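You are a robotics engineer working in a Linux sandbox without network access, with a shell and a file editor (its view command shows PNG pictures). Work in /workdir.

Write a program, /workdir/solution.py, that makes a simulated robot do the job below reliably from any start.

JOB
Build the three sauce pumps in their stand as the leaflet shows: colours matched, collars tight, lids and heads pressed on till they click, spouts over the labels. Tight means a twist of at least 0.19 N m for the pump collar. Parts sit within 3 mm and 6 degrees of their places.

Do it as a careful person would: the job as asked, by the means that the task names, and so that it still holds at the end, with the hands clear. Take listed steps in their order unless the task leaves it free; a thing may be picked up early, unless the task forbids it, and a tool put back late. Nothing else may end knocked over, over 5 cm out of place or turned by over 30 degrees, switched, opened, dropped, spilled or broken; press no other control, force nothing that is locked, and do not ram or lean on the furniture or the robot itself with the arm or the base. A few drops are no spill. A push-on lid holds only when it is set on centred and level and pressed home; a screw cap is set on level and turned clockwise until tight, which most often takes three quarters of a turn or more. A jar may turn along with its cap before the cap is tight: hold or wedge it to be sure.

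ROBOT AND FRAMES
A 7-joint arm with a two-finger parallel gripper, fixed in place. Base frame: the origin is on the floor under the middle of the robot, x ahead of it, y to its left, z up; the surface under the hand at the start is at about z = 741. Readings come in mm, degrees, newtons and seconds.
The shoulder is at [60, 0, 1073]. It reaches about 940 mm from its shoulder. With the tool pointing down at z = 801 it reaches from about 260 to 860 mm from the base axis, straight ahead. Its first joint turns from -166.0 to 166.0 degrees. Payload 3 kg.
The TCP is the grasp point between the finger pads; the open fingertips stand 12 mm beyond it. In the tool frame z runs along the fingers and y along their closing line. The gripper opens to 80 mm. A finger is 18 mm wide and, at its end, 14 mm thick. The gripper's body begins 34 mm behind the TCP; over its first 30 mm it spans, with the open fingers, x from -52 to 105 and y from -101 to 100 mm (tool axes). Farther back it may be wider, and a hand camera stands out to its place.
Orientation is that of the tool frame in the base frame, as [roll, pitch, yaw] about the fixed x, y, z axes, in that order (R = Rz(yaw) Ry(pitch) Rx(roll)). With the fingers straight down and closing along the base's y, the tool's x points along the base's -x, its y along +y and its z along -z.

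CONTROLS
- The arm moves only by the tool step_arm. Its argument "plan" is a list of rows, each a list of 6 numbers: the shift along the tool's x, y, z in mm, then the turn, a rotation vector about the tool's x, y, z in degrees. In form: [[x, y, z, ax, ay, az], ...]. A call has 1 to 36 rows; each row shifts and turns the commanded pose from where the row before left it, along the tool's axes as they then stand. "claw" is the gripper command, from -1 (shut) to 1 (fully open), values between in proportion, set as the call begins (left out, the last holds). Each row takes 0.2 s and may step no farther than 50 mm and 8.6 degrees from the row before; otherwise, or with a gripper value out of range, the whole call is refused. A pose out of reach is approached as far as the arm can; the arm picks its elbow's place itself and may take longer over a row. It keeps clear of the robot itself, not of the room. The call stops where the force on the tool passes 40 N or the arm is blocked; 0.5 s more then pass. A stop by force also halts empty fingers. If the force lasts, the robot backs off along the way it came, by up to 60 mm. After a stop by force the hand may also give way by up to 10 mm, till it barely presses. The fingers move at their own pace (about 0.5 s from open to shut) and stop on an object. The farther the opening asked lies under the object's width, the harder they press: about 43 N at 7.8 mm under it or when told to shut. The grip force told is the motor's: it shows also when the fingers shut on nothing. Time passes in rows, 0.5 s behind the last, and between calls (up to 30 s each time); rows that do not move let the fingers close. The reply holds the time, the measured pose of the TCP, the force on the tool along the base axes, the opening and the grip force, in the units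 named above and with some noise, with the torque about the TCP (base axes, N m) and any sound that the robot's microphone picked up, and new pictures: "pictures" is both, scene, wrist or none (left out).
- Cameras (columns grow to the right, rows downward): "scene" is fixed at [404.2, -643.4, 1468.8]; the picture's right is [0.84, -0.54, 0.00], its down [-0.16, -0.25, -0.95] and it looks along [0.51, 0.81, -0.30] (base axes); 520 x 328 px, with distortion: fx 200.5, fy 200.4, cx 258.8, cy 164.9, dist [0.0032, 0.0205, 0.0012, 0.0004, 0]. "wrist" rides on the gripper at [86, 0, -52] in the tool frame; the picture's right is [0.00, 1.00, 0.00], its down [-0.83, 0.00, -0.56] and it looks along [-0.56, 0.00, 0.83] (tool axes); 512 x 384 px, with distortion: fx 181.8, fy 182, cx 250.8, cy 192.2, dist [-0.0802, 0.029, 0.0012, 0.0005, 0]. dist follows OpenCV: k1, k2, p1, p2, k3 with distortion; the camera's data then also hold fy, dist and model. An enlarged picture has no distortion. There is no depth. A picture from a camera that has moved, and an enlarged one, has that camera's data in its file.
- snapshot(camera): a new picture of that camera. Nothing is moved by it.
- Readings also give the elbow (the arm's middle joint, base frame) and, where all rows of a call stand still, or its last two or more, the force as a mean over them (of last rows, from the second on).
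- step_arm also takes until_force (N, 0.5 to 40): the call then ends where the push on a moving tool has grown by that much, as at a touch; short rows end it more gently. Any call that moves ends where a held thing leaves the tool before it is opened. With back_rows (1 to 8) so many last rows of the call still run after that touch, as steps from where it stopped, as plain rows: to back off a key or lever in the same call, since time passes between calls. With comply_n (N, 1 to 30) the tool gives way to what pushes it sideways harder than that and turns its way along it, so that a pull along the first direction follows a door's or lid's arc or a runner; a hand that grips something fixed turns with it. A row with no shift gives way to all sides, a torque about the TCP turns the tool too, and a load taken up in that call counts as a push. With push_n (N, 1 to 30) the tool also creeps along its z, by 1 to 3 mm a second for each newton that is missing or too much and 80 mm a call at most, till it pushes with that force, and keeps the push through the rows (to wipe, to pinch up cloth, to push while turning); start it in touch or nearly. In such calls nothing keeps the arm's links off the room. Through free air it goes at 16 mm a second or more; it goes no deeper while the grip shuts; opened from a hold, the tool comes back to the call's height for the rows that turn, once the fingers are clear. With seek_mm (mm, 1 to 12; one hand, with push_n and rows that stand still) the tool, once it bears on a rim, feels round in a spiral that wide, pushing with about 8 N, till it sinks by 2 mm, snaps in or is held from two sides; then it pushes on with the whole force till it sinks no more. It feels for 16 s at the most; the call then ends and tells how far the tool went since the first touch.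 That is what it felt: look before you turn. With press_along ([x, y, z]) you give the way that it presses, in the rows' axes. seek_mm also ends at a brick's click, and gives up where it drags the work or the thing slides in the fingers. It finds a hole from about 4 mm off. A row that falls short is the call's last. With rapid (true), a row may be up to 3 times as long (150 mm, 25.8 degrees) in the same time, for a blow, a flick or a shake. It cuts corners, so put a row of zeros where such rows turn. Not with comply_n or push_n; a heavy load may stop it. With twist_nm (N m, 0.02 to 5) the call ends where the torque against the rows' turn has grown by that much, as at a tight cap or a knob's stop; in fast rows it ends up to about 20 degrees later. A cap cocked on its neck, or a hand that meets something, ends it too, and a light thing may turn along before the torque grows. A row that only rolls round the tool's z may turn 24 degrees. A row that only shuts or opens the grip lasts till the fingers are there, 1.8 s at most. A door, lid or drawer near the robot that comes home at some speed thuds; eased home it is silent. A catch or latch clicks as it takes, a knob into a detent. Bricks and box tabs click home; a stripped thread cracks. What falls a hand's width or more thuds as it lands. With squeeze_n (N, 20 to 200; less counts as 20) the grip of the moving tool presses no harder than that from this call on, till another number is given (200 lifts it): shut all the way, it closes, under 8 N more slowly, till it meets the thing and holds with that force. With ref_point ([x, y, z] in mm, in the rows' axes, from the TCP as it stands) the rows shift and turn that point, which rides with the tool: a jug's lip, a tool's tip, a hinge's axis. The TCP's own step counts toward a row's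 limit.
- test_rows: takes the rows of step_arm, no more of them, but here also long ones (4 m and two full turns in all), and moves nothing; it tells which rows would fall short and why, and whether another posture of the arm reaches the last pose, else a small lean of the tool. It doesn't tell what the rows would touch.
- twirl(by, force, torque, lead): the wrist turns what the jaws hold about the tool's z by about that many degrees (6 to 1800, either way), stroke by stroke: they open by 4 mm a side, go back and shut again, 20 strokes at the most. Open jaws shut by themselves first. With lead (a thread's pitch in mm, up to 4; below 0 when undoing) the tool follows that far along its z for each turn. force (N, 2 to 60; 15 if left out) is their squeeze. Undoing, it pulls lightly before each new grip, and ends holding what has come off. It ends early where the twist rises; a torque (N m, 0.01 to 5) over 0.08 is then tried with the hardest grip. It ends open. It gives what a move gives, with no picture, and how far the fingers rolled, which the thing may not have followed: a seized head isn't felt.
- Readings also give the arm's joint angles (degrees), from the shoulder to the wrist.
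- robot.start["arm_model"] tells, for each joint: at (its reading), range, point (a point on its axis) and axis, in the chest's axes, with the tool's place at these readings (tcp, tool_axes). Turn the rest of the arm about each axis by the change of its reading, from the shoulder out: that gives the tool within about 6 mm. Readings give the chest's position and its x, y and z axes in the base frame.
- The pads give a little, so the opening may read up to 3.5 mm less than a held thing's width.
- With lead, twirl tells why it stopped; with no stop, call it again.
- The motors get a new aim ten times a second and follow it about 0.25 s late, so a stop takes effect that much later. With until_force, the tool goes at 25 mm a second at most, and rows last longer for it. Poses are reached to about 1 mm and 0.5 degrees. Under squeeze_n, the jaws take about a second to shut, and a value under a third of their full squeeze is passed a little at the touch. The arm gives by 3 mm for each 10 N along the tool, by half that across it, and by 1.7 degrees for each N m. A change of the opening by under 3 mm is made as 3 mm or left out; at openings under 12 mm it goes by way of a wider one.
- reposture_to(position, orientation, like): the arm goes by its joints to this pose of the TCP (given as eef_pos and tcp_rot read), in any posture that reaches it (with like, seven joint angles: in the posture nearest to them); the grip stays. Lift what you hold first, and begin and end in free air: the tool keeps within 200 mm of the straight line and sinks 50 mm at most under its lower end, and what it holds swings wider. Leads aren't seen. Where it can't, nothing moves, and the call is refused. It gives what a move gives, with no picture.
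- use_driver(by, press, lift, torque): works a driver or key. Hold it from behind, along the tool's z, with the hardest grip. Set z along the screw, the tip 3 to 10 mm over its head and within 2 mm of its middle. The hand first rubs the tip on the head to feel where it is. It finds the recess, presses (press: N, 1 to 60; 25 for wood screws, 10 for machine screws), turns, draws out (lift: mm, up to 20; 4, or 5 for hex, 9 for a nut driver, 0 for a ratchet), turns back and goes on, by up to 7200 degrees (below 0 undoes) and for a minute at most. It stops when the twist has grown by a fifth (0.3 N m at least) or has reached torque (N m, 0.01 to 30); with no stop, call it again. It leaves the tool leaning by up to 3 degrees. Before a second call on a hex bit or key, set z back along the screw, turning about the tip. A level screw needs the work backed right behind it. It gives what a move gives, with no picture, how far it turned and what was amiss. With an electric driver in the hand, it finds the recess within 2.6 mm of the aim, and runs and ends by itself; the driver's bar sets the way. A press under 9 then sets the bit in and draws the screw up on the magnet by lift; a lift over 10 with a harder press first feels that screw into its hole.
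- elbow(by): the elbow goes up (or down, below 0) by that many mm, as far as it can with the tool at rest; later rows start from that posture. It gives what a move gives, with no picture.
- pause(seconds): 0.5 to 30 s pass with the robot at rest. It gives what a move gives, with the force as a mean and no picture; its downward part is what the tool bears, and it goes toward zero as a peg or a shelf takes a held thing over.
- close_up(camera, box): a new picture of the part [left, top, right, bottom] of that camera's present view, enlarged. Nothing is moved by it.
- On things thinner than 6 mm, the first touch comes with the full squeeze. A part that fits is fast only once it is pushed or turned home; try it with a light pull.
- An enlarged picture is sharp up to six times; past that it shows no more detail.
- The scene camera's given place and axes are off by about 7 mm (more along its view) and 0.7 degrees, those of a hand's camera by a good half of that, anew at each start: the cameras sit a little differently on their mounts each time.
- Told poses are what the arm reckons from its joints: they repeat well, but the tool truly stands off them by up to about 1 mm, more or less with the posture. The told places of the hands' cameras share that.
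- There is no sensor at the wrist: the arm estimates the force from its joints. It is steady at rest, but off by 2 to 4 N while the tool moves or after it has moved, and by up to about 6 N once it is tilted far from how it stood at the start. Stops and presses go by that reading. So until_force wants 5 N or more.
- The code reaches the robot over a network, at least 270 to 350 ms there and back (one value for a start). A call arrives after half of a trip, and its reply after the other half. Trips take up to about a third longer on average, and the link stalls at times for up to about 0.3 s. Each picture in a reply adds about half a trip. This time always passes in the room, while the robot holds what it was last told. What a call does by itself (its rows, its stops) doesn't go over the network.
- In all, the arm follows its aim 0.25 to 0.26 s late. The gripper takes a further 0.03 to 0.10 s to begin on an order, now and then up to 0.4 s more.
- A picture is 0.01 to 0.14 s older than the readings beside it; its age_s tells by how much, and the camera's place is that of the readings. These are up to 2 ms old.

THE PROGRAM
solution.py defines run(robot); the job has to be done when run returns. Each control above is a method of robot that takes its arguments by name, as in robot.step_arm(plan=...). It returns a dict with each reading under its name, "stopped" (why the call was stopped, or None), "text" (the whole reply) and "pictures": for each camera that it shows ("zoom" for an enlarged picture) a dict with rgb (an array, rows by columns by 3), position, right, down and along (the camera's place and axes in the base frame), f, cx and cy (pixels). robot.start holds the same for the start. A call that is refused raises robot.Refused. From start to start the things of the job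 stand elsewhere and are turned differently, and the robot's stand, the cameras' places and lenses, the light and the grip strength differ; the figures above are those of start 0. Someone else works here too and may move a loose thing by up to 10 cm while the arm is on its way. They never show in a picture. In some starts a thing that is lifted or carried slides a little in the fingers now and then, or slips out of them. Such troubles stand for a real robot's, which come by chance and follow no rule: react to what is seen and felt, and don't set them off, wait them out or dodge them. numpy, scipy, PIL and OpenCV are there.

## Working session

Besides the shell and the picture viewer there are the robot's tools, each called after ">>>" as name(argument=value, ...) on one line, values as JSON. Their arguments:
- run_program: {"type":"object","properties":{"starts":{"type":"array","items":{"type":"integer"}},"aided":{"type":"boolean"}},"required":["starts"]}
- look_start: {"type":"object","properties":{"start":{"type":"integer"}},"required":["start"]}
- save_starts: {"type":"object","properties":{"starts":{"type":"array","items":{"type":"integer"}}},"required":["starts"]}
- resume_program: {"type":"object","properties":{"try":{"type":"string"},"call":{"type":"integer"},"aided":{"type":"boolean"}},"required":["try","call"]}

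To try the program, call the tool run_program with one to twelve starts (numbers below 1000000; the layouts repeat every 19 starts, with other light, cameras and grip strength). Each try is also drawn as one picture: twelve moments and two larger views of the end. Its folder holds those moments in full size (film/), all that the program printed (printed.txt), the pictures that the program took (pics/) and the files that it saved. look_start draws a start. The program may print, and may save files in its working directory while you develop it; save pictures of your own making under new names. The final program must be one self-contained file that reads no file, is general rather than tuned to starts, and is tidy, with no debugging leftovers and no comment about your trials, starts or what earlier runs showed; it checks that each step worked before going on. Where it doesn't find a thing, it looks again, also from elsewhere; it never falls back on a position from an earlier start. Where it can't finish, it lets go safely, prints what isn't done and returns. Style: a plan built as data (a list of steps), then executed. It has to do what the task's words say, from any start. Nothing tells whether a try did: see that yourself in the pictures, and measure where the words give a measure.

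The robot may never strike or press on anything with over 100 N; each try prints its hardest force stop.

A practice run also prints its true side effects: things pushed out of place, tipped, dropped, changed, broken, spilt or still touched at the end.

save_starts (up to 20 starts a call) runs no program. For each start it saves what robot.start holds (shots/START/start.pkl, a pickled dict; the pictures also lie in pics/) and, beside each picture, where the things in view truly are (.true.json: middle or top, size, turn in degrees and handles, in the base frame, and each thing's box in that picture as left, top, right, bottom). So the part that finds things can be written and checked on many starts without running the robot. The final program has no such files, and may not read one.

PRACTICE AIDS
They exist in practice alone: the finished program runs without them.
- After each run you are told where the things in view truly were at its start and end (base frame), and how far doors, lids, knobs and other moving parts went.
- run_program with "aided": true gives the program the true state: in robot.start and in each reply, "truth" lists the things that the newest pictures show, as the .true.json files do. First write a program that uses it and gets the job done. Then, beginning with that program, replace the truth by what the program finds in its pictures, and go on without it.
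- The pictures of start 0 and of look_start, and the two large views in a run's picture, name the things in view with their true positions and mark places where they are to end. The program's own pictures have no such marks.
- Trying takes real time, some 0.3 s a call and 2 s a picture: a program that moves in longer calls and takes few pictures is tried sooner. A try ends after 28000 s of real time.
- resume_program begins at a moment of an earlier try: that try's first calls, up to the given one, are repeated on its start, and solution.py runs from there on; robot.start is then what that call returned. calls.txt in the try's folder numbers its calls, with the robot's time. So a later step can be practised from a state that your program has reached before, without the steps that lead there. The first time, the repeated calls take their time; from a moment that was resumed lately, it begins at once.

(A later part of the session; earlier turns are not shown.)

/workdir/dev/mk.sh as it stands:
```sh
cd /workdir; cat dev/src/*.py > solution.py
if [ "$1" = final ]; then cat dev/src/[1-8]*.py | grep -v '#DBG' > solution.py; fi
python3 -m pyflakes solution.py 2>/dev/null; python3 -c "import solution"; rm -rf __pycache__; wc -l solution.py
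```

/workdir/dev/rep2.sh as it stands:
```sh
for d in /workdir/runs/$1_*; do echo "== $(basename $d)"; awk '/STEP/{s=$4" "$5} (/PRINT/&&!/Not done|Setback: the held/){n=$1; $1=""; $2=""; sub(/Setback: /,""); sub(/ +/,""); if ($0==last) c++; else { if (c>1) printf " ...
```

>>> run_program(starts=[1,2,4,9,10,12,16], aided=true)

```text
start 1: the program ran to its end; ended at 1416 s after 830 calls; force stops 0; side effects: none; picture: runs/029_start1/film.png
truly, at the start (base frame, mm): sauce stand middle [541.0, 507.0, 759.0], turned -63.0 degrees; tomato jar middle [310.0, 833.0, 783.0], turned -9.0 degrees; pump barrel middle [182.0, 429.0, 793.0], turned 12.0 degrees; pump plunger middle [521.0, 186.0, 788.0], turned -57.0 degrees; mustard jar middle [260.0, 593.0, 783.0], turned -42.0 degrees; pump barrel middle [354.0, 340.0, 793.0], turned -35.0 degrees; pump plunger middle [554.0, 135.0, 788.0], turned -57.0 degrees; barbecue jar middle [166.0, 652.0, 783.0], turned -178.0 degrees; pump barrel middle [385.0, 696.0, 793.0], turned 57.0 degrees; pump plunger middle [587.0, 85.0, 788.0], turned -57.0 degrees; tomato jar lid middle [689.0, 24.0, 748.0], turned 150.0 degrees; pump collar middle [383.0, 413.0, 748.0], turned -48.0 degrees; tomato pump head middle [419.0, 272.0, 747.0], turned 56.0 degrees; mustard jar lid middle [725.0, 297.0, 748.0], turned -38.0 degrees; pump collar middle [615.0, 230.0, 748.0], turned -145.0 degrees; mustard pump head middle [320.0, 502.0, 747.0], turned -127.0 degrees
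truly, at the end (base frame, mm): sauce stand middle [541.0, 508.0, 759.0], turned -63.0 degrees; tomato jar middle [491.0, 607.0, 789.0], turned -130.0 degrees; pump plunger middle [592.0, 411.0, 854.0], turned -68.0 degrees; mustard jar middle [541.0, 509.0, 789.0], turned 97.0 degrees; pump plunger middle [541.0, 510.0, 854.0], turned -168.0 degrees; barbecue jar middle [592.0, 411.0, 789.0], turned -28.0 degrees; pump plunger middle [492.0, 608.0, 854.0], turned 165.0 degrees; tomato jar lid middle [491.0, 607.0, 843.0], turned 31.0 degrees; pump collar middle [491.0, 607.0, 856.0], turned 148.0 degrees; tomato pump head middle [471.0, 597.0, 901.0], turned -62.0 degrees; mustard jar lid middle [541.0, 509.0, 843.0], turned 177.0 degrees; pump collar middle [541.0, 509.0, 856.0], turned 76.0 degrees; mustard pump head middle [520.0, 499.0, 901.0], turned -63.0 degrees; barbecue jar lid middle [592.0, 411.0, 843.0], turned -60.0 degrees; pump collar middle [592.0, 411.0, 856.0], turned 142.0 degrees; barbecue pump head middle [571.0, 400.0, 902.0], turned -64.0 degrees
The three pumps are built.

start 2: the program ran to its end; ended at 1339 s after 784 calls; force stops 0; side effects: none; picture: runs/029_start2/film.png
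truly, at the start (base frame, mm): sauce stand middle [503.0, 525.0, 761.0], turned -53.0 degrees; tomato jar middle [126.0, 789.0, 785.0], turned 130.0 degrees; pump barrel middle [96.0, 421.0, 794.0], turned -29.0 degrees; pump plunger middle [441.0, 194.0, 790.0], turned -50.0 degrees; mustard jar middle [4.0, 678.0, 785.0], turned -47.0 degrees; pump barrel middle [181.0, 381.0, 794.0], turned -48.0 degrees; pump plunger middle [480.0, 148.0, 790.0], turned -50.0 degrees; barbecue jar middle [273.0, 763.0, 785.0], turned -116.0 degrees; pump barrel middle [102.0, 663.0, 794.0], turned -174.0 degrees; pump plunger middle [518.0, 103.0, 790.0], turned -50.0 degrees; tomato jar lid middle [556.0, 230.0, 750.0], turned -45.0 degrees; pump collar middle [317.0, 512.0, 750.0], turned -138.0 degrees; tomato pump head middle [286.0, 368.0, 749.0], turned 130.0 degrees; mustard jar lid middle [344.0, 253.0, 750.0], turned 124.0 degrees; pump collar middle [262.0, 629.0, 750.0], turned 7.0 degrees; mustard pump head middle [477.0, 305.0, 749.0], turned 163.0 degrees
truly, at the end (base frame, mm): sauce stand middle [504.0, 526.0, 761.0], turned -53.0 degrees; tomato jar middle [440.0, 615.0, 791.0], turned -79.0 degrees; pump plunger middle [569.0, 439.0, 856.0], turned -132.0 degrees; mustard jar middle [505.0, 526.0, 791.0], turned 101.0 degrees; pump plunger middle [505.0, 526.0, 856.0], turned -159.0 degrees; barbecue jar middle [570.0, 439.0, 791.0], turned 74.0 degrees; pump plunger middle [440.0, 615.0, 856.0], turned 166.0 degrees; tomato jar lid middle [440.0, 615.0, 845.0], turned 180.0 degrees; pump collar middle [570.0, 439.0, 858.0], turned 42.0 degrees; tomato pump head middle [421.0, 602.0, 904.0], turned -53.0 degrees; mustard jar lid middle [505.0, 526.0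, 845.0], turned -29.0 degrees; pump collar middle [505.0, 526.0, 858.0], turned -158.0 degrees; mustard pump head middle [486.0, 512.0, 904.0], turned -53.0 degrees; barbecue jar lid middle [570.0, 439.0, 845.0], turned 142.0 degrees; pump collar middle [440.0, 615.0, 858.0], turned 1.0 degrees; barbecue pump head middle [551.0, 426.0, 904.0], turned -55.0 degrees
The three pumps are built.

start 4: the program ran to its end; ended at 2890 s after 1783 calls; force stops 0; side effects: none; picture: runs/029_start4/film.png
truly, at the start (base frame, mm): sauce stand middle [340.0, 483.0, 768.0], turned -44.0 degrees; tomato jar middle [10.0, 686.0, 792.0], turned 101.0 degrees; pump barrel middle [157.0, 486.0, 802.0], turned 126.0 degrees; pump plunger middle [339.0, 209.0, 797.0], turned -50.0 degrees; mustard jar middle [103.0, 584.0, 792.0], turned 75.0 degrees; pump barrel middle [3.0, 441.0, 802.0], turned 106.0 degrees; pump plunger middle [378.0, 163.0, 797.0], turned -50.0 degrees; barbecue jar middle [157.0, 840.0, 792.0], turned 127.0 degrees; pump barrel middle [203.0, 403.0, 802.0], turned -159.0 degrees; pump plunger middle [416.0, 117.0, 797.0], turned -50.0 degrees; tomato jar lid middle [460.0, 230.0, 757.0], turned -48.0 degrees; pump collar middle [483.0, 544.0, 757.0], turned -112.0 degrees; tomato pump head middle [423.0, 574.0, 756.0], turned 137.0 degrees; mustard jar lid middle [561.0, 308.0, 757.0], turned -51.0 degrees; pump collar middle [362.0, 316.0, 757.0], turned 136.0 degrees; mustard pump head middle [548.0, 116.0, 756.0], turned 119.0 degrees
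truly, at the end (base frame, mm): sauce stand middle [340.0, 484.0, 768.0], turned -44.0 degrees; tomato jar middle [260.0, 562.0, 798.0], turned -105.0 degrees; pump barrel middle [420.0, 409.0, 817.0], turned -99.0 degrees; mustard jar middle [339.0, 485.0, 798.0], turned 38.0 degrees; pump barrel middle [339.0, 486.0, 817.0], turned -135.0 degrees; pump plunger middle [339.0, 487.0, 864.0], turned -57.0 degrees; barbecue jar middle [420.0, 408.0, 798.0], turned 13.0 degrees; pump plunger middle [260.0, 562.0, 863.0], turned -164.0 degrees; tomato jar lid middle [260.0, 562.0, 852.0], turned -25.0 degrees; pump collar middle [260.0, 562.0, 865.0], turned 76.0 degrees; tomato pump head middle [244.0, 545.0, 910.0], turned -43.0 degrees; mustard jar lid middle [339.0, 485.0, 852.0], turned -43.0 degrees; pump collar middle [420.0, 408.0, 865.0], turned -99.0 degrees; mustard pump head middle [548.0, 116.0, 756.0], turned 119.0 degrees; barbecue jar lid middle [420.0, 408.0, 852.0], turned -11.0 degrees; pump collar middle [338.0, 488.0, 886.0], turned 40.0 degrees

start 9: the program ran to its end; ended at 1276 s after 746 calls; force stops 0; side effects: none; picture: runs/029_start9/film.png
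truly, at the start (base frame, mm): sauce stand middle [546.0, 441.0, 763.0], turned -51.0 degrees; tomato jar middle [499.0, 683.0, 787.0], turned 36.0 degrees; pump barrel middle [188.0, 473.0, 796.0], turned -106.0 degrees; pump plunger middle [471.0, 216.0, 792.0], turned -50.0 degrees; mustard jar middle [314.0, 718.0, 787.0], turned 101.0 degrees; pump barrel middle [163.0, 675.0, 796.0], turned 157.0 degrees; pump plunger middle [509.0, 170.0, 792.0], turned -50.0 degrees; barbecue jar middle [608.0, 553.0, 787.0], turned -49.0 degrees; pump barrel middle [313.0, 544.0, 796.0], turned -9.0 degrees; pump plunger middle [548.0, 124.0, 792.0], turned -50.0 degrees; tomato jar lid middle [628.0, 172.0, 752.0], turned -141.0 degrees; pump collar middle [665.0, 459.0, 752.0], turned 155.0 degrees; tomato pump head middle [317.0, 309.0, 750.0], turned -149.0 degrees; mustard jar lid middle [738.0, 287.0, 752.0], turned 97.0 degrees; pump collar middle [352.0, 372.0, 752.0], turned -25.0 degrees; mustard pump head middle [409.0, 271.0, 750.0], turned -42.0 degrees
truly, at the end (base frame, mm): sauce stand middle [547.0, 441.0, 763.0], turned -51.0 degrees; tomato jar middle [478.0, 528.0, 793.0], turned -150.0 degrees; pump barrel middle [615.0, 357.0, 812.0], turned 27.0 degrees; mustard jar middle [547.0, 442.0, 793.0], turned -153.0 degrees; pump plunger middle [547.0, 442.0, 858.0], turned 145.0 degrees; barbecue jar middle [615.0, 357.0, 793.0], turned -171.0 degrees; pump plunger middle [478.0, 528.0, 858.0], turned 140.0 degrees; tomato jar lid middle [478.0, 528.0, 847.0], turned 18.0 degrees; pump collar middle [615.0, 357.0, 860.0], turned -13.0 degrees; tomato pump head middle [459.0, 513.0, 905.0], turned -51.0 degrees; mustard jar lid middle [547.0, 442.0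, 847.0], turned -54.0 degrees; pump collar middle [547.0, 442.0, 860.0], turned 163.0 degrees; mustard pump head middle [529.0, 427.0, 905.0], turned -51.0 degrees; barbecue jar lid middle [615.0, 357.0, 847.0], turned -135.0 degrees; pump collar middle [478.0, 528.0, 860.0], turned 110.0 degrees; barbecue pump head middle [597.0, 342.0, 905.0], turned -50.0 degrees
The three pumps are built.

start 10: the program ran to its end; ended at 1800 s after 940 calls; force stops 0; side effects: none; picture: runs/029_start10/film.png
truly, at the start (base frame, mm): sauce stand middle [583.0, 286.0, 772.0], turned -88.0 degrees; tomato jar middle [549.0, 767.0, 796.0], turned 117.0 degrees; pump barrel middle [436.0, 408.0, 805.0], turned -142.0 degrees; pump plunger middle [335.0, 90.0, 801.0], turned -78.0 degrees; mustard jar middle [452.0, 523.0, 796.0], turned 19.0 degrees; pump barrel middle [289.0, 480.0, 805.0], turned 179.0 degrees; pump plunger middle [347.0, 31.0, 801.0], turned -78.0 degrees; barbecue jar middle [697.0, 540.0, 796.0], turned 130.0 degrees; pump barrel middle [349.0, 690.0, 805.0], turned -3.0 degrees; pump plunger middle [359.0, -27.0, 801.0], turned -78.0 degrees; tomato jar lid middle [376.0, -137.0, 761.0], turned -49.0 degrees; pump collar middle [453.0, 237.0, 761.0], turned 17.0 degrees; tomato pump head middle [348.0, 286.0, 759.0], turned -80.0 degrees; mustard jar lid middle [506.0, -50.0, 761.0], turned 76.0 degrees; pump collar middle [472.0, 332.0, 761.0], turned 59.0 degrees; mustard pump head middle [462.0, 163.0, 759.0], turned -98.0 degrees
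truly, at the end (base frame, mm): sauce stand middle [583.0, 286.0, 772.0], turned -88.0 degrees; tomato jar middle [579.0, 398.0, 802.0], turned 159.0 degrees; pump barrel middle [579.0, 398.0, 821.0], turned -158.0 degrees; pump plunger middle [584.0, 288.0, 867.0], turned 92.0 degrees; mustard jar middle [583.0, 287.0, 802.0], turned -167.0 degrees; pump barrel middle [584.0, 288.0, 821.0], turned -35.0 degrees; pump plunger middle [584.0, 177.0, 867.0], turned -58.0 degrees; barbecue jar middle [586.0, 176.0, 802.0], turned 90.0 degrees; pump barrel middle [585.0, 176.0, 821.0], turned -41.0 degrees; tomato jar lid middle [579.0, 398.0, 856.0], turned 13.0 degrees; pump collar middle [583.0, 287.0, 869.0], turned 179.0 degrees; tomato pump head middle [348.0, 286.0, 759.0], turned -80.0 degrees; mustard jar lid middle [583.0, 287.0, 856.0], turned -65.0 degrees; pump collar middle [472.0, 332.0, 761.0], turned 59.0 degrees; mustard pump head middle [560.0, 287.0, 914.0], turned -88.0 degrees; barbecue jar lid middle [586.0, 176.0, 856.0], turned 172.0 degrees

start 12: the program ran to its end; ended at 1291 s after 778 calls; force stops 0; side effects: none; picture: runs/029_start12/film.png
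truly, at the start (base frame, mm): sauce stand middle [517.0, 463.0, 773.0], turned -36.0 degrees; tomato jar middle [119.0, 647.0, 797.0], turned -18.0 degrees; pump barrel middle [295.0, 686.0, 806.0], turned -114.0 degrees; pump plunger middle [553.0, 225.0, 802.0], turned -37.0 degrees; mustard jar middle [255.0, 599.0, 797.0], turned -37.0 degrees; pump barrel middle [96.0, 465.0, 806.0], turned -165.0 degrees; pump plunger middle [601.0, 188.0, 802.0], turned -37.0 degrees; barbecue jar middle [472.0, 672.0, 797.0], turned -47.0 degrees; pump barrel middle [344.0, 757.0, 806.0], turned 18.0 degrees; pump plunger middle [649.0, 152.0, 802.0], turned -37.0 degrees; tomato jar lid middle [692.0, 266.0, 762.0], turned -177.0 degrees; pump collar middle [460.0, 342.0, 762.0], turned -138.0 degrees; tomato pump head middle [356.0, 394.0, 761.0], turned 33.0 degrees; mustard jar lid middle [813.0, 344.0, 762.0], turned 114.0 degrees; pump collar middle [304.0, 491.0, 762.0], turned 59.0 degrees; mustard pump head middle [625.0, 549.0, 761.0], turned 86.0 degrees
truly, at the end (base frame, mm): sauce stand middle [518.0, 464.0, 773.0], turned -36.0 degrees; tomato jar middle [430.0, 527.0, 803.0], turned 141.0 degrees; pump plunger middle [607.0, 399.0, 868.0], turned 157.0 degrees; mustard jar middle [518.0, 464.0, 803.0], turned 69.0 degrees; pump plunger middle [518.0, 464.0, 868.0], turned 160.0 degrees; barbecue jar middle [607.0, 399.0, 803.0], turned 104.0 degrees; pump plunger middle [429.0, 527.0, 868.0], turned 170.0 degrees; tomato jar lid middle [430.0, 527.0, 857.0], turned 66.0 degrees; pump collar middle [607.0, 399.0, 870.0], turned 156.0 degrees; tomato pump head middle [416.0, 508.0, 916.0], turned -36.0 degrees; mustard jar lid middle [518.0, 464.0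, 857.0], turned -53.0 degrees; pump collar middle [430.0, 527.0, 870.0], turned -173.0 degrees; mustard pump head middle [504.0, 445.0, 916.0], turned -36.0 degrees; barbecue jar lid middle [607.0, 399.0, 857.0], turned -53.0 degrees; pump collar middle [518.0, 464.0, 870.0], turned 49.0 degrees; barbecue pump head middle [593.0, 380.0, 915.0], turned -37.0 degrees
The three pumps are built.

start 16: the program ran to its end; ended at 1790 s after 814 calls; force stops 0; side effects: none; picture: runs/029_start16/film.png
truly, at the start (base frame, mm): sauce stand middle [479.0, 500.0, 756.0], turned -50.0 degrees; tomato jar middle [238.0, 849.0, 780.0], turned -60.0 degrees; pump barrel middle [347.0, 751.0, 789.0], turned -152.0 degrees; pump plunger middle [436.0, 180.0, 785.0], turned -30.0 degrees; mustard jar middle [22.0, 713.0, 780.0], turned -23.0 degrees; pump barrel middle [231.0, 412.0, 789.0], turned -179.0 degrees; pump plunger middle [488.0, 150.0, 785.0], turned -30.0 degrees; barbecue jar middle [263.0, 697.0, 780.0], turned -150.0 degrees; pump barrel middle [137.0, 755.0, 789.0], turned -89.0 degrees; pump plunger middle [540.0, 120.0, 785.0], turned -30.0 degrees; tomato jar lid middle [607.0, 231.0, 745.0], turned -50.0 degrees; pump collar middle [604.0, 554.0, 745.0], turned 27.0 degrees; tomato pump head middle [280.0, 366.0, 744.0], turned -51.0 degrees; mustard jar lid middle [711.0, 340.0, 745.0], turned -38.0 degrees; pump collar middle [551.0, 628.0, 745.0], turned -18.0 degrees; mustard pump head middle [341.0, 319.0, 744.0], turned -169.0 degrees
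truly, at the end (base frame, mm): sauce stand middle [480.0, 500.0, 756.0], turned -50.0 degrees; tomato jar middle [408.0, 585.0, 786.0], turned 160.0 degrees; pump plunger middle [550.0, 419.0, 851.0], turned 166.0 degrees; pump plunger middle [488.0, 150.0, 785.0], turned -30.0 degrees; barbecue jar middle [551.0, 418.0, 786.0], turned -7.0 degrees; pump barrel middle [137.0, 755.0, 789.0], turned -89.0 degrees; pump plunger middle [408.0, 585.0, 851.0], turned 75.0 degrees; tomato jar lid middle [408.0, 585.0, 840.0], turned 158.0 degrees; pump collar middle [604.0, 554.0, 745.0], turned 27.0 degrees; tomato pump head middle [390.0, 570.0, 899.0], turned -50.0 degrees; mustard jar lid middle [711.0, 340.0, 745.0], turned -38.0 degrees; pump collar middle [408.0, 585.0, 853.0], turned 0.0 degrees; mustard pump head middle [341.0, 319.0, 744.0], turned -169.0 degrees; barbecue jar lid middle [551.0, 418.0, 840.0], turned -140.0 degrees; pump collar middle [551.0, 418.0, 853.0], turned -21.0 degrees; barbecue pump head middle [479.0, 433.0, 788.0], turned -77.0 degrees
```

```bash
cd /workdir/dev && sed -i 's/^FAULTS = .*#DBG/FAULTS = 0  #DBG/' src/96_fault.py && sh mk.sh && cp -r src src_029 && sh rep2.sh 029 | sed -E 's/ [0-9]+ \[[^]]*\]//g; s/stopped in row [0-9]+: the held thing left the tool; the commanded ?/SLIP/g' | cut -c1-420
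```

```text
2089 solution.py
== 029_start1
  jar: 58 DROP jar
  lid: 166 DROP lid
  barrel mustard: 221 DROP barrel; 286 the barrel regrip
  plunger barbecue: 378 DROP plunger; 442 the plunger regrip
  collar barbecue: 648 DROP collar
  head: 754 DROP head
  head: 830 The three pumps are built.
== 029_start10
  jar: 50 DROP jar
  lid: 154 DROP lid; 199 the fingers missed lidx3; 276 lid regripx3
  barrel barbecue: 416 DROP barrel
  plunger tomato: 453 DROP plunger; 502 the plunger is nowhere to be seenx2; 525 given upx9
  collar mustard: 581 DROP collar
  collar barbecue: 828 the collar doesn't stay in place; 849 NOROOM the collar; 898 given upx10
== 029_start12
  jar: 70 DROP jar
  lid: 114 DROP lid
  barrel barbecue: 222 DROP barrel
  plunger tomato: 258 DROP plunger
  plunger barbecue: 310 SLIP
  collar barbecue: 508 DROP collar; 587 the collar regrip
  head: 685 DROP head
  head: 778 The three pumps are built.
== 029_start16
  jar: 58 DROP jar; 110 jar is nowhere to be seenx2; 172 given upx9
  lid: 246 DROP lid
  barrel tomato: 296 DROP barrel
  plunger tomato: 350 DROP plunger
  head: 613 DROP head; 687 NOROOM headx6; 808 given upx5
== 029_start2
  jar: 92 DROP jar
  lid: 158 DROP lid
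  barrel mustard: 212 DROP barrel
  plunger barbecue: 304 DROP plunger; 331 blocker head; 392 the plunger regrip
  collar tomato: 425 DROP collar
  head: 692 DROP head; 784 The three pumps are built.
== 029_start4
  jar: 87 DROP jar; 128 jar regrip
  lid: 196 DROP lid
  barrel mustard: 251 DROP barrel
  plunger tomato: 304 DROP plunger; 389 the plunger regrip; 411 the plunger doesn't sit right; 439 blocker head; 532 the plunger regripx2; 594 the plunger doesn't sit right
  collar mustard: 742 DROP collar; 831 the collar regripx2; 972 the collar doesn't get tightx2; 1091 the mustard pump is not where it was; 1152 the collar doesn't get tightx6; 1602 the mustard pump is not where it wasx2; 1719 the collar doesn't get tight
== 029_start9
  jar: 57 DROP jar; 100 jar regrip
  lid: 187 DROP lid
  barrel barbecue: 277 DROP barrel
  plunger tomato: 314 DROP plunger
  collar barbecue: 555 DROP collar
  head: 672 DROP head
  head: 746 The three pumps are built.
```

```bash
cd /workdir/dev; wc -l src/*.py; cat src/80_build.py
```

```text
    83 src/10_base.py
   219 src/20_shapes.py
   187 src/30_view.py
   339 src/40_search.py
   217 src/50_arm.py
   364 src/60_plan.py
   248 src/70_scout.py
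   358 src/80_build.py
    48 src/95_dbg.py
    26 src/96_fault.py
  2089 total
# ---------------------------------------------------------------- building

# Shifts, along and across the camera's view, that are tried where a part stops short of its seat.
NUDGES = [(0, 0), (1, 0), (-1, 0), (0, 1), (0, -1), (2, 0), (-2, 0), (1.3, 1.3), (1.3, -1.3), (-1.3, -1.3),
          (-1.3, 1.3), (3, 0), (-3, 0)]
SNAPPING, LOOSE = ("lid", "head"), ("jar", "barrel", "plunger")
TIGHT = 0.27  # N m; the 0.19 asked for, and a margin for the noise of the readings


class Builder:
    """The actions of which the plan is made."""

    def __init__(self, robot):
        self.arm, self.scene = Arm(robot), Scene()
        self.planner = Planner(self.arm, self.scene)
        self.scout = Scout(self.arm, self.scene, self.planner)

    def approach(self, part, seat):
        """Brings the open hand close over a part, following it if it has been moved; gives the grasp,
        which counts as failed till the part is in the hand."""
        arm, scout, planner = self.arm, self.scout, self.planner
        for _ in range(5):
            if part.pose is None:
                scout.search(part)
            planned, grasp = part.pose, planner.best_grasp(part, seat)
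            if not grasp:
                part.lose()
                raise Setback(f"there is no room to grip the {part}")
            log("grasp", grasp.cost, planner.room, len(grasp.way), self.arm.polar(planned @ grasp.way[0]))  #DBG
            planner.failed.append(planned @ grasp.way[0])
            scout.travel(planner.vantage(planned @ grasp.way[0]), claw=1)
            if scout.refresh() or not scout.confirm(part) or shift_between(planned, part.pose, part) > 6:
                continue
            near = grasp.way[0] @ pose(-38 * UP)
            if grasp.cost < EASY:
                arm.move(part.pose @ near, stride=25)
            elif arm.feel(part.pose @ near):
                raise Setback(f"something is in the way to the {part}")
            if scout.confirm(part):
                arm.move(part.pose @ near, claw=claw_for(grasp.pinch.opening))
                return grasp
            arm.move(planner.vantage(planned @ grasp.way[0]), stride=25)
        raise Setback(f"the {part} doesn't stay in place")

    def sweep_spout(self, head, swept, through, tool):
        """Sweeps a head's spout aside with a finger and centres the hand on the head, which shifts by that."""
        arm = self.arm
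        if arm.feel(through):
            raise Setback("the spout can't be swept aside")
        along, head.pose = unit((through - tool)[:3, 3] * [1, 1, 0]), swept
        arm.move(pose(6 * along) @ tool, stride=5)
        guesses = [pose(shift * along) @ swept @ pose(turn=spin * UP) for shift in (0, 6, 12) for spin in (-8, 0, 8)]
        quality, head.pose = self.scene.rate(head, [arm.close_up(head.shell(), 30)], guesses)[0]
        log("swept", quality, (head.pose - swept)[:3, 3], turn_of(inverse(swept) @ head.pose))  #DBG
        if quality < FAIR:
            head.lose()
            raise Setback(f"the {head} has tipped")
        arm.feel(pose((head.pose - swept)[:3, 3]) @ tool)

    def pick(self, part, seat=None):
        """Takes a part up; with a seat, if possible so that it can be put in there."""
        arm, grasp = self.arm, self.approach(part, seat)
        pinch, way = grasp.pinch, [part.pose @ offset for offset in grasp.way]
        if arm.feel(way[0], stride=4):
            short = (arm.aim - way[0])[2, 3]
            log("touch at pick", short)  #DBG
            if short > 3:
                raise Setback(f"a finger met something at the {part}")
            way = [raised(tool, max(short, 0) + 1.5) for tool in way]
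            arm.move(way[0])
        if len(way) > 1:
            self.sweep_spout(part, part.pose @ grasp.swept, *way[1:])
        arm.shut(gently=part.fallen() or pinch is not PINCHES[part.kind][0])
        log("closed", arm.gap, arm.force)  #DBG
        if not arm.holds_something() or abs(arm.gap - pinch.width) > 4.5:
            arm.set_gap(pinch.opening)
            arm.move(arm.aim @ pose(-38 * UP), stride=10)
            raise Setback(f"the fingers missed the {part}")
        arm.held, arm.grip = part, inverse(arm.tool) @ part.pose @ grasp.squaring
        arm.move(raised(arm.aim, 32), stride=10)
        if not self.scout.measure_grip(arm.close_up(part.shell(), 25)):
            self.set_down(40)
            part.lose()
            raise Setback(f"the {part} sits oddly in the hand")
        self.planner.failed.clear()

    def release(self):
        """Eases off, opens the fingers and draws them clear."""
        arm = self.arm
        arm.ease()
        back, arm.held = arm.aim @ pose(-35 * arm.held.fallen() * UP), None
        arm.set_gap(arm.loose_gap())
        arm.follow([back, raised(back, 29), arm.within_reach(raised(back, 43))], stride=15)
        arm.settle(0.3)

    def set_down(self, depth):
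        """Lowers the held part till it touches or the hand is close over the table, and lets it go."""
        arm = self.arm
        arm.feel(raised(arm.aim, -min(depth, lowest(arm.aim, arm.loose_gap()) - self.scene.table - 1)), stride=2.5)
        self.release()

    def set_aside(self, part, sauce):
        """Moves a part to a free spot where it can be gripped well."""
        arm, planner = self.arm, self.planner
        if not arm.held:
            self.pick(part)
        spot, rest = planner.free_spot(part, arm.grip, planner.seat(part.kind, sauce))
        log("spot", spot[:3, 3], tilt_of(spot), arm.polar(spot @ inverse(arm.grip)))  #DBG
        planner.shunned.append(spot[:3, 3])
        over = raised(spot, 30)
        self.scout.travel(arm.within_reach(raised(over, 100) @ inverse(arm.grip)))
        if arm.feel(over @ inverse(arm.grip)):
            raise Setback(f"something is in the way of putting the {part} down")
        planner.shunned.pop()
        if self.scout.measure_grip(arm.close_up(part.shell(), 25)) and shift_between(over, part.pose, part) < 20:
            arm.feel(over @ inverse(arm.grip))
        dropped = part.fallen()
        self.set_down(40)
        part.pose = rest
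        if dropped:
            part.lose()
        if dropped or not self.scout.confirm(part):
            self.scout.search(part)

    def axis_at(self, kind, sauce, height):
        """An upright pose, turned as the stand is, on the axis of this pump's part at its top."""
        target = raised(self.planner.seat("jar", sauce), height - SPECS["jar"].seat)
        if kind != "stand":
            base = self.scene.fitted(kind, sauce)
            target[:2, 3] = apply(base.pose, 2 * base.middle * UP)[:2]
        return target

    def line_up(self, part, sauce):
        """Holds the part over its pump and measures both; gives the tool's offset from the part's goal,
        or None where it can't be put in as it is held."""
        arm, spec, seat = self.arm, SPECS[part.kind], self.planner.seat(part.kind, sauce)
        turns = self.planner.deliveries(part, arm.grip, seat)
        if not turns:
            return None
        self.scout.travel(self.axis_at(spec.onto, sauce, spec.hover) @ turns[0] @ inverse(arm.grip))
        for _ in range(3):
            mouth = lattice([-42, 42], [-42, 42], [min(spec.hover - 25, 105)])
            view = arm.close_up(np.vstack([part.shell(), apply(self.axis_at(spec.onto, sauce, 0), mouth)]))
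            if not self.scout.measure_grip(view):
                return None
            if not self.scout.measure_pump(sauce, view):
                raise Setback(f"the {spec.onto} is not where it was")
            snap("hover", view)  #DBG
            hover = self.axis_at(spec.onto, sauce, spec.hover) @ turns[0]
            if shift_between(hover, part.pose, part) < 3:
                break
            if not self.planner.deliveries(part, arm.grip, seat, turns[:1]):
                return None
            arm.move(hover @ inverse(arm.grip))
        return turns[0] @ inverse(arm.grip)

    def lower(self, goal, slack):
        """Lowers the held part and tells whether the tool gets to the goal, or to within slack above it;
        where it stops sooner, it feels round for the opening."""
        arm = self.arm
        along = heading(bearing(-goal[:, 0]))
        for ahead, aside in NUDGES:
            shifted = pose(ahead * along + aside * np.cross(UP, along)) @ goal
            if length((arm.aim - shifted)[:2, 3]) > 0.1:
                arm.feel(raised(shifted, (arm.aim - shifted)[2, 3]))
            touched = arm.feel(shifted, stride=3)
            log("lower", ahead, aside, touched, (arm.tool - shifted)[:3, 3], arm.force)  #DBG
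            if not touched or arm.clicked or (arm.tool - goal)[2, 3] < slack:
                return True
            arm.move(raised(arm.aim, max(0, (arm.tool - arm.aim)[2, 3]) + 3))
        return False

    def press(self, goal):
        """Presses the held part on till it clicks."""
        arm = self.arm
        for force in (22, 30, 35):
            if not arm.clicked:
                arm.ease()
                arm.feel(raised(goal, -26), force, 1.5)
                log("press", force, (arm.tool - goal)[:3, 3], arm.force, arm.clicked)  #DBG
        if not arm.clicked:
            raise Setback(f"the {arm.held} doesn't click")

    def insert(self, part, sauce, offset):
        """Lowers a lined-up part into its seat and lets it go there. A collar that is over its plunger stays
        there in any case, as its thread may have caught."""
        spec = SPECS[part.kind]
        self.arm.clicked = False
        self.arm.creep(self.axis_at(spec.onto, sauce, spec.narrows + 3) @ offset)
        if part.kind == "collar" and not self.lower(self.axis_at("plunger", sauce, spec.narrows - 4) @ offset, 2):
            raise Setback("the collar doesn't go over the plunger")
        seat = self.axis_at("barrel" if part.kind == "collar" else spec.onto, sauce, spec.seat)
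        if not self.lower(raised(seat, -5) @ offset, spec.slack + 5) and part.kind != "collar":
            raise Setback(f"the {part} doesn't go in")
        if part.kind in SNAPPING:
            self.press(seat @ offset)
        self.release()
        part.pose = raised(seat, 6 * (part.kind == "collar"))
        if part.kind in LOOSE and not self.scout.seated(part, sauce):
            raise Setback(f"the {part} doesn't sit right")

    def make_room(self, part, sauce):
        """Finds a part if it is lost, and moves the neighbours that keep the fingers from it."""
        for _ in range(3):
            if part.pose is None and not self.arm.held:
                self.scout.search(part)
            other = self.arm.held or self.planner.blocker(part)
            if other in (None, part):
                return
            log("PRINT blocker", other)  #DBG
            self.set_aside(other, other.sauce or sauce)

    def install(self, part, sauce):
        """Puts a part into its pump, unless it has slipped into its seat already."""
        self.make_room(part, sauce)
        if not self.arm.held and (part.kind in SNAPPING or not self.planner.sits(part, sauce)):
            self.pick(part, self.planner.seat(part.kind, sauce))
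        if self.arm.held:
            offset = self.line_up(part, sauce)
            if offset is None:
                self.set_aside(part, sauce)
                raise Setback(f"the {part} needs a new grip")
            self.insert(part, sauce, offset)
        part.pump = sauce

    def turn(self, part, height, angles, push=0):
        """Grips a built-in part at this height and turns it clockwise by these angles; gives the twist that it took."""
        arm, pinch = self.arm, PINCHES[part.kind][0]
        if arm.feel(aimed(apply(part.pose, height * UP), bearing(-arm.aim[:, 0]))):
            raise Setback(f"a finger met something at the {part}")
        arm.set_gap(0)
        log("closed", arm.gap)  #DBG
        twist = arm.twist(angles, push) if abs(arm.gap - pinch.width) < 4.5 else 0
        arm.ease()
        arm.set_gap(pinch.opening)
        arm.move(raised(arm.aim, 25), stride=15)
        return twist

    def hover_over(self, part, sauce, yaw):
        """Brings the open hand over a built-in part and measures its pump from there."""
        arm, tool = self.arm, aimed(apply(part.pose, 55 * UP), yaw)
        if length((arm.aim - tool)[:2, 3]) < 6 and tilt_of(arm.aim) > 178:
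            arm.roll(arm.polar(arm.aim)[3] - arm.polar(tool)[3])
            arm.straighten()
        else:
            self.scout.travel(tool, claw=claw_for(PINCHES[part.kind][0].opening))
        if not self.scout.measure_pump(sauce, arm.close_up(np.vstack([part.shell(), self.scene.fitted("lid", sauce).shell()]))):
            raise Setback(f"the {sauce} pump is not where it was")

    def thread_left(self, collar, sauce, wrist):
        """Looks at a collar from above, with the wrist turned so, and tells how many mm it has yet to go down."""
        self.hover_over(collar, sauce, bearing(collar.centre() - self.arm.shoulder) + wrist)
        return (collar.pose - self.scene.fitted("lid", sauce).pose)[2, 3] - SPECS["collar"].seat + SPECS["lid"].seat

    def tighten(self, collar, sauce):
        """Runs a collar down, then twists it tight while bearing down hard, so that the stand holds the jar back."""
        for _ in range(4):
            quarters = max(1, int(np.ceil((self.thread_left(collar, sauce, 185) + 0.3) / THREAD_PITCH * 4)))
            self.turn(collar, 27, [92] * min(quarters, 3), 12)
            if quarters < 4:
                break
        for push in (27, 29, 31):
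            if self.thread_left(collar, sauce, 20) < 2 and self.turn(collar, 27, [8] * 12, push) > TIGHT:
                return
        raise Setback("the collar doesn't get tight")

    def aim_spout(self, head, sauce):
        """Looks whether a spout is over its label, and turns the head till it is."""
        for _ in range(4):
            self.hover_over(head, sauce, bearing(head.pose[:, 1]))
            error = self.scout.spout_error(head)
            if abs(error) < 2.5:
                return
            self.hover_over(head, sauce, bearing(head.pose[:, 1]))
            self.turn(head, PINCHES["head"][0].point[Z], [error])
            head.pose = head.pose @ pose(turn=-error * UP)
        raise Setback("the spout doesn't stay over its label")

    def recover(self):
        """After a setback, draws the hand up and clear."""
        arm = self.arm
        arm.ease()
        arm.aim = arm.tool
        load = apply(arm.grip, arm.held.points) if arm.held else np.zeros((0, 3))
        clear = raised(arm.aim, max(5, self.planner.ceiling() - lowest(arm.tool, arm.gap, load)))
        arm.follow([raised(arm.aim, 5), arm.within_reach(clear)], stride=12)
        arm.settle(1.0)
        if arm.held and not arm.holds_something():
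            arm.held.lose()
            arm.held = None


# ---------------------------------------------------------------- the plan

Step = namedtuple("Step", "action part sauce")
TRIES = 6


def make_plan(planner):
    """The leaflet's steps in its order, each for all three pumps; a part that the pumps would hem in is moved first."""
    parts, plan = planner.scene.parts, []
    early = [(planner.stage_to_move(part), part) for part in parts]
    for stage, kind in enumerate(KINDS):
        plan += [Step("set_aside", part, part.sauce or SAUCES[1]) for when, part in early if when == stage]
        batch = sorted((part for part in parts if part.kind == kind), key=planner.gain_by_waiting)
        for part, sauce in zip(batch, SAUCES):
            plan += [Step("install", part, part.sauce or sauce)] + [Step("tighten", part, sauce)] * (kind == "collar")
    return plan + [Step("aim_spout", part, part.sauce) for part in parts if part.kind == "head"]


def needed(steps):
    """Those of the steps that the leaflet asks for."""
    return [step for step in steps if step.action != "set_aside"]


def attempt(builder, action, *arguments):
    """Runs an action, again after each setback; tells whether it worked."""
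    for _ in range(TRIES):
        try:
            action(*arguments)
            return True
        except (Setback, builder.arm.robot.Refused) as setback:
            print(f"Setback: {setback}")
            builder.recover()
    return False


def execute(builder, plan):
    """Takes the steps in their order and gives those that aren't done. A step that fails is taken up again after
    the others of its kind, which may have been in its way; till it works, its pump isn't built any further."""
    left = list(plan)
    for _, steps in itertools.groupby(plan, key=lambda step: step.part.kind):
        for step in 2 * list(steps):
            if step not in left or any(earlier.sauce == step.sauce for earlier in needed(left[:left.index(step)])):
                continue
            log("STEP", *step)  #DBG
            if attempt(builder, getattr(builder, step.action), step.part, step.sauce):
                left.remove(step)
            if builder.arm.held and not attempt(builder, builder.set_aside, builder.arm.held, step.sauce):
                return needed(left)
    return needed(left)


def run(robot):
    builder = Builder(robot)
    if not attempt(builder, builder.scout.survey):
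        print("Not done: no pump is built, as the stand wasn't found.")
        return
    undone = execute(builder, make_plan(builder.planner))
    if builder.arm.held:
        attempt(builder, builder.set_down, 300)
    builder.recover()
    for step in undone:
        print(f"Not done: {step.action} of the {step.sauce} {step.part.kind}")
    if not undone:
        print("The three pumps are built.")
```

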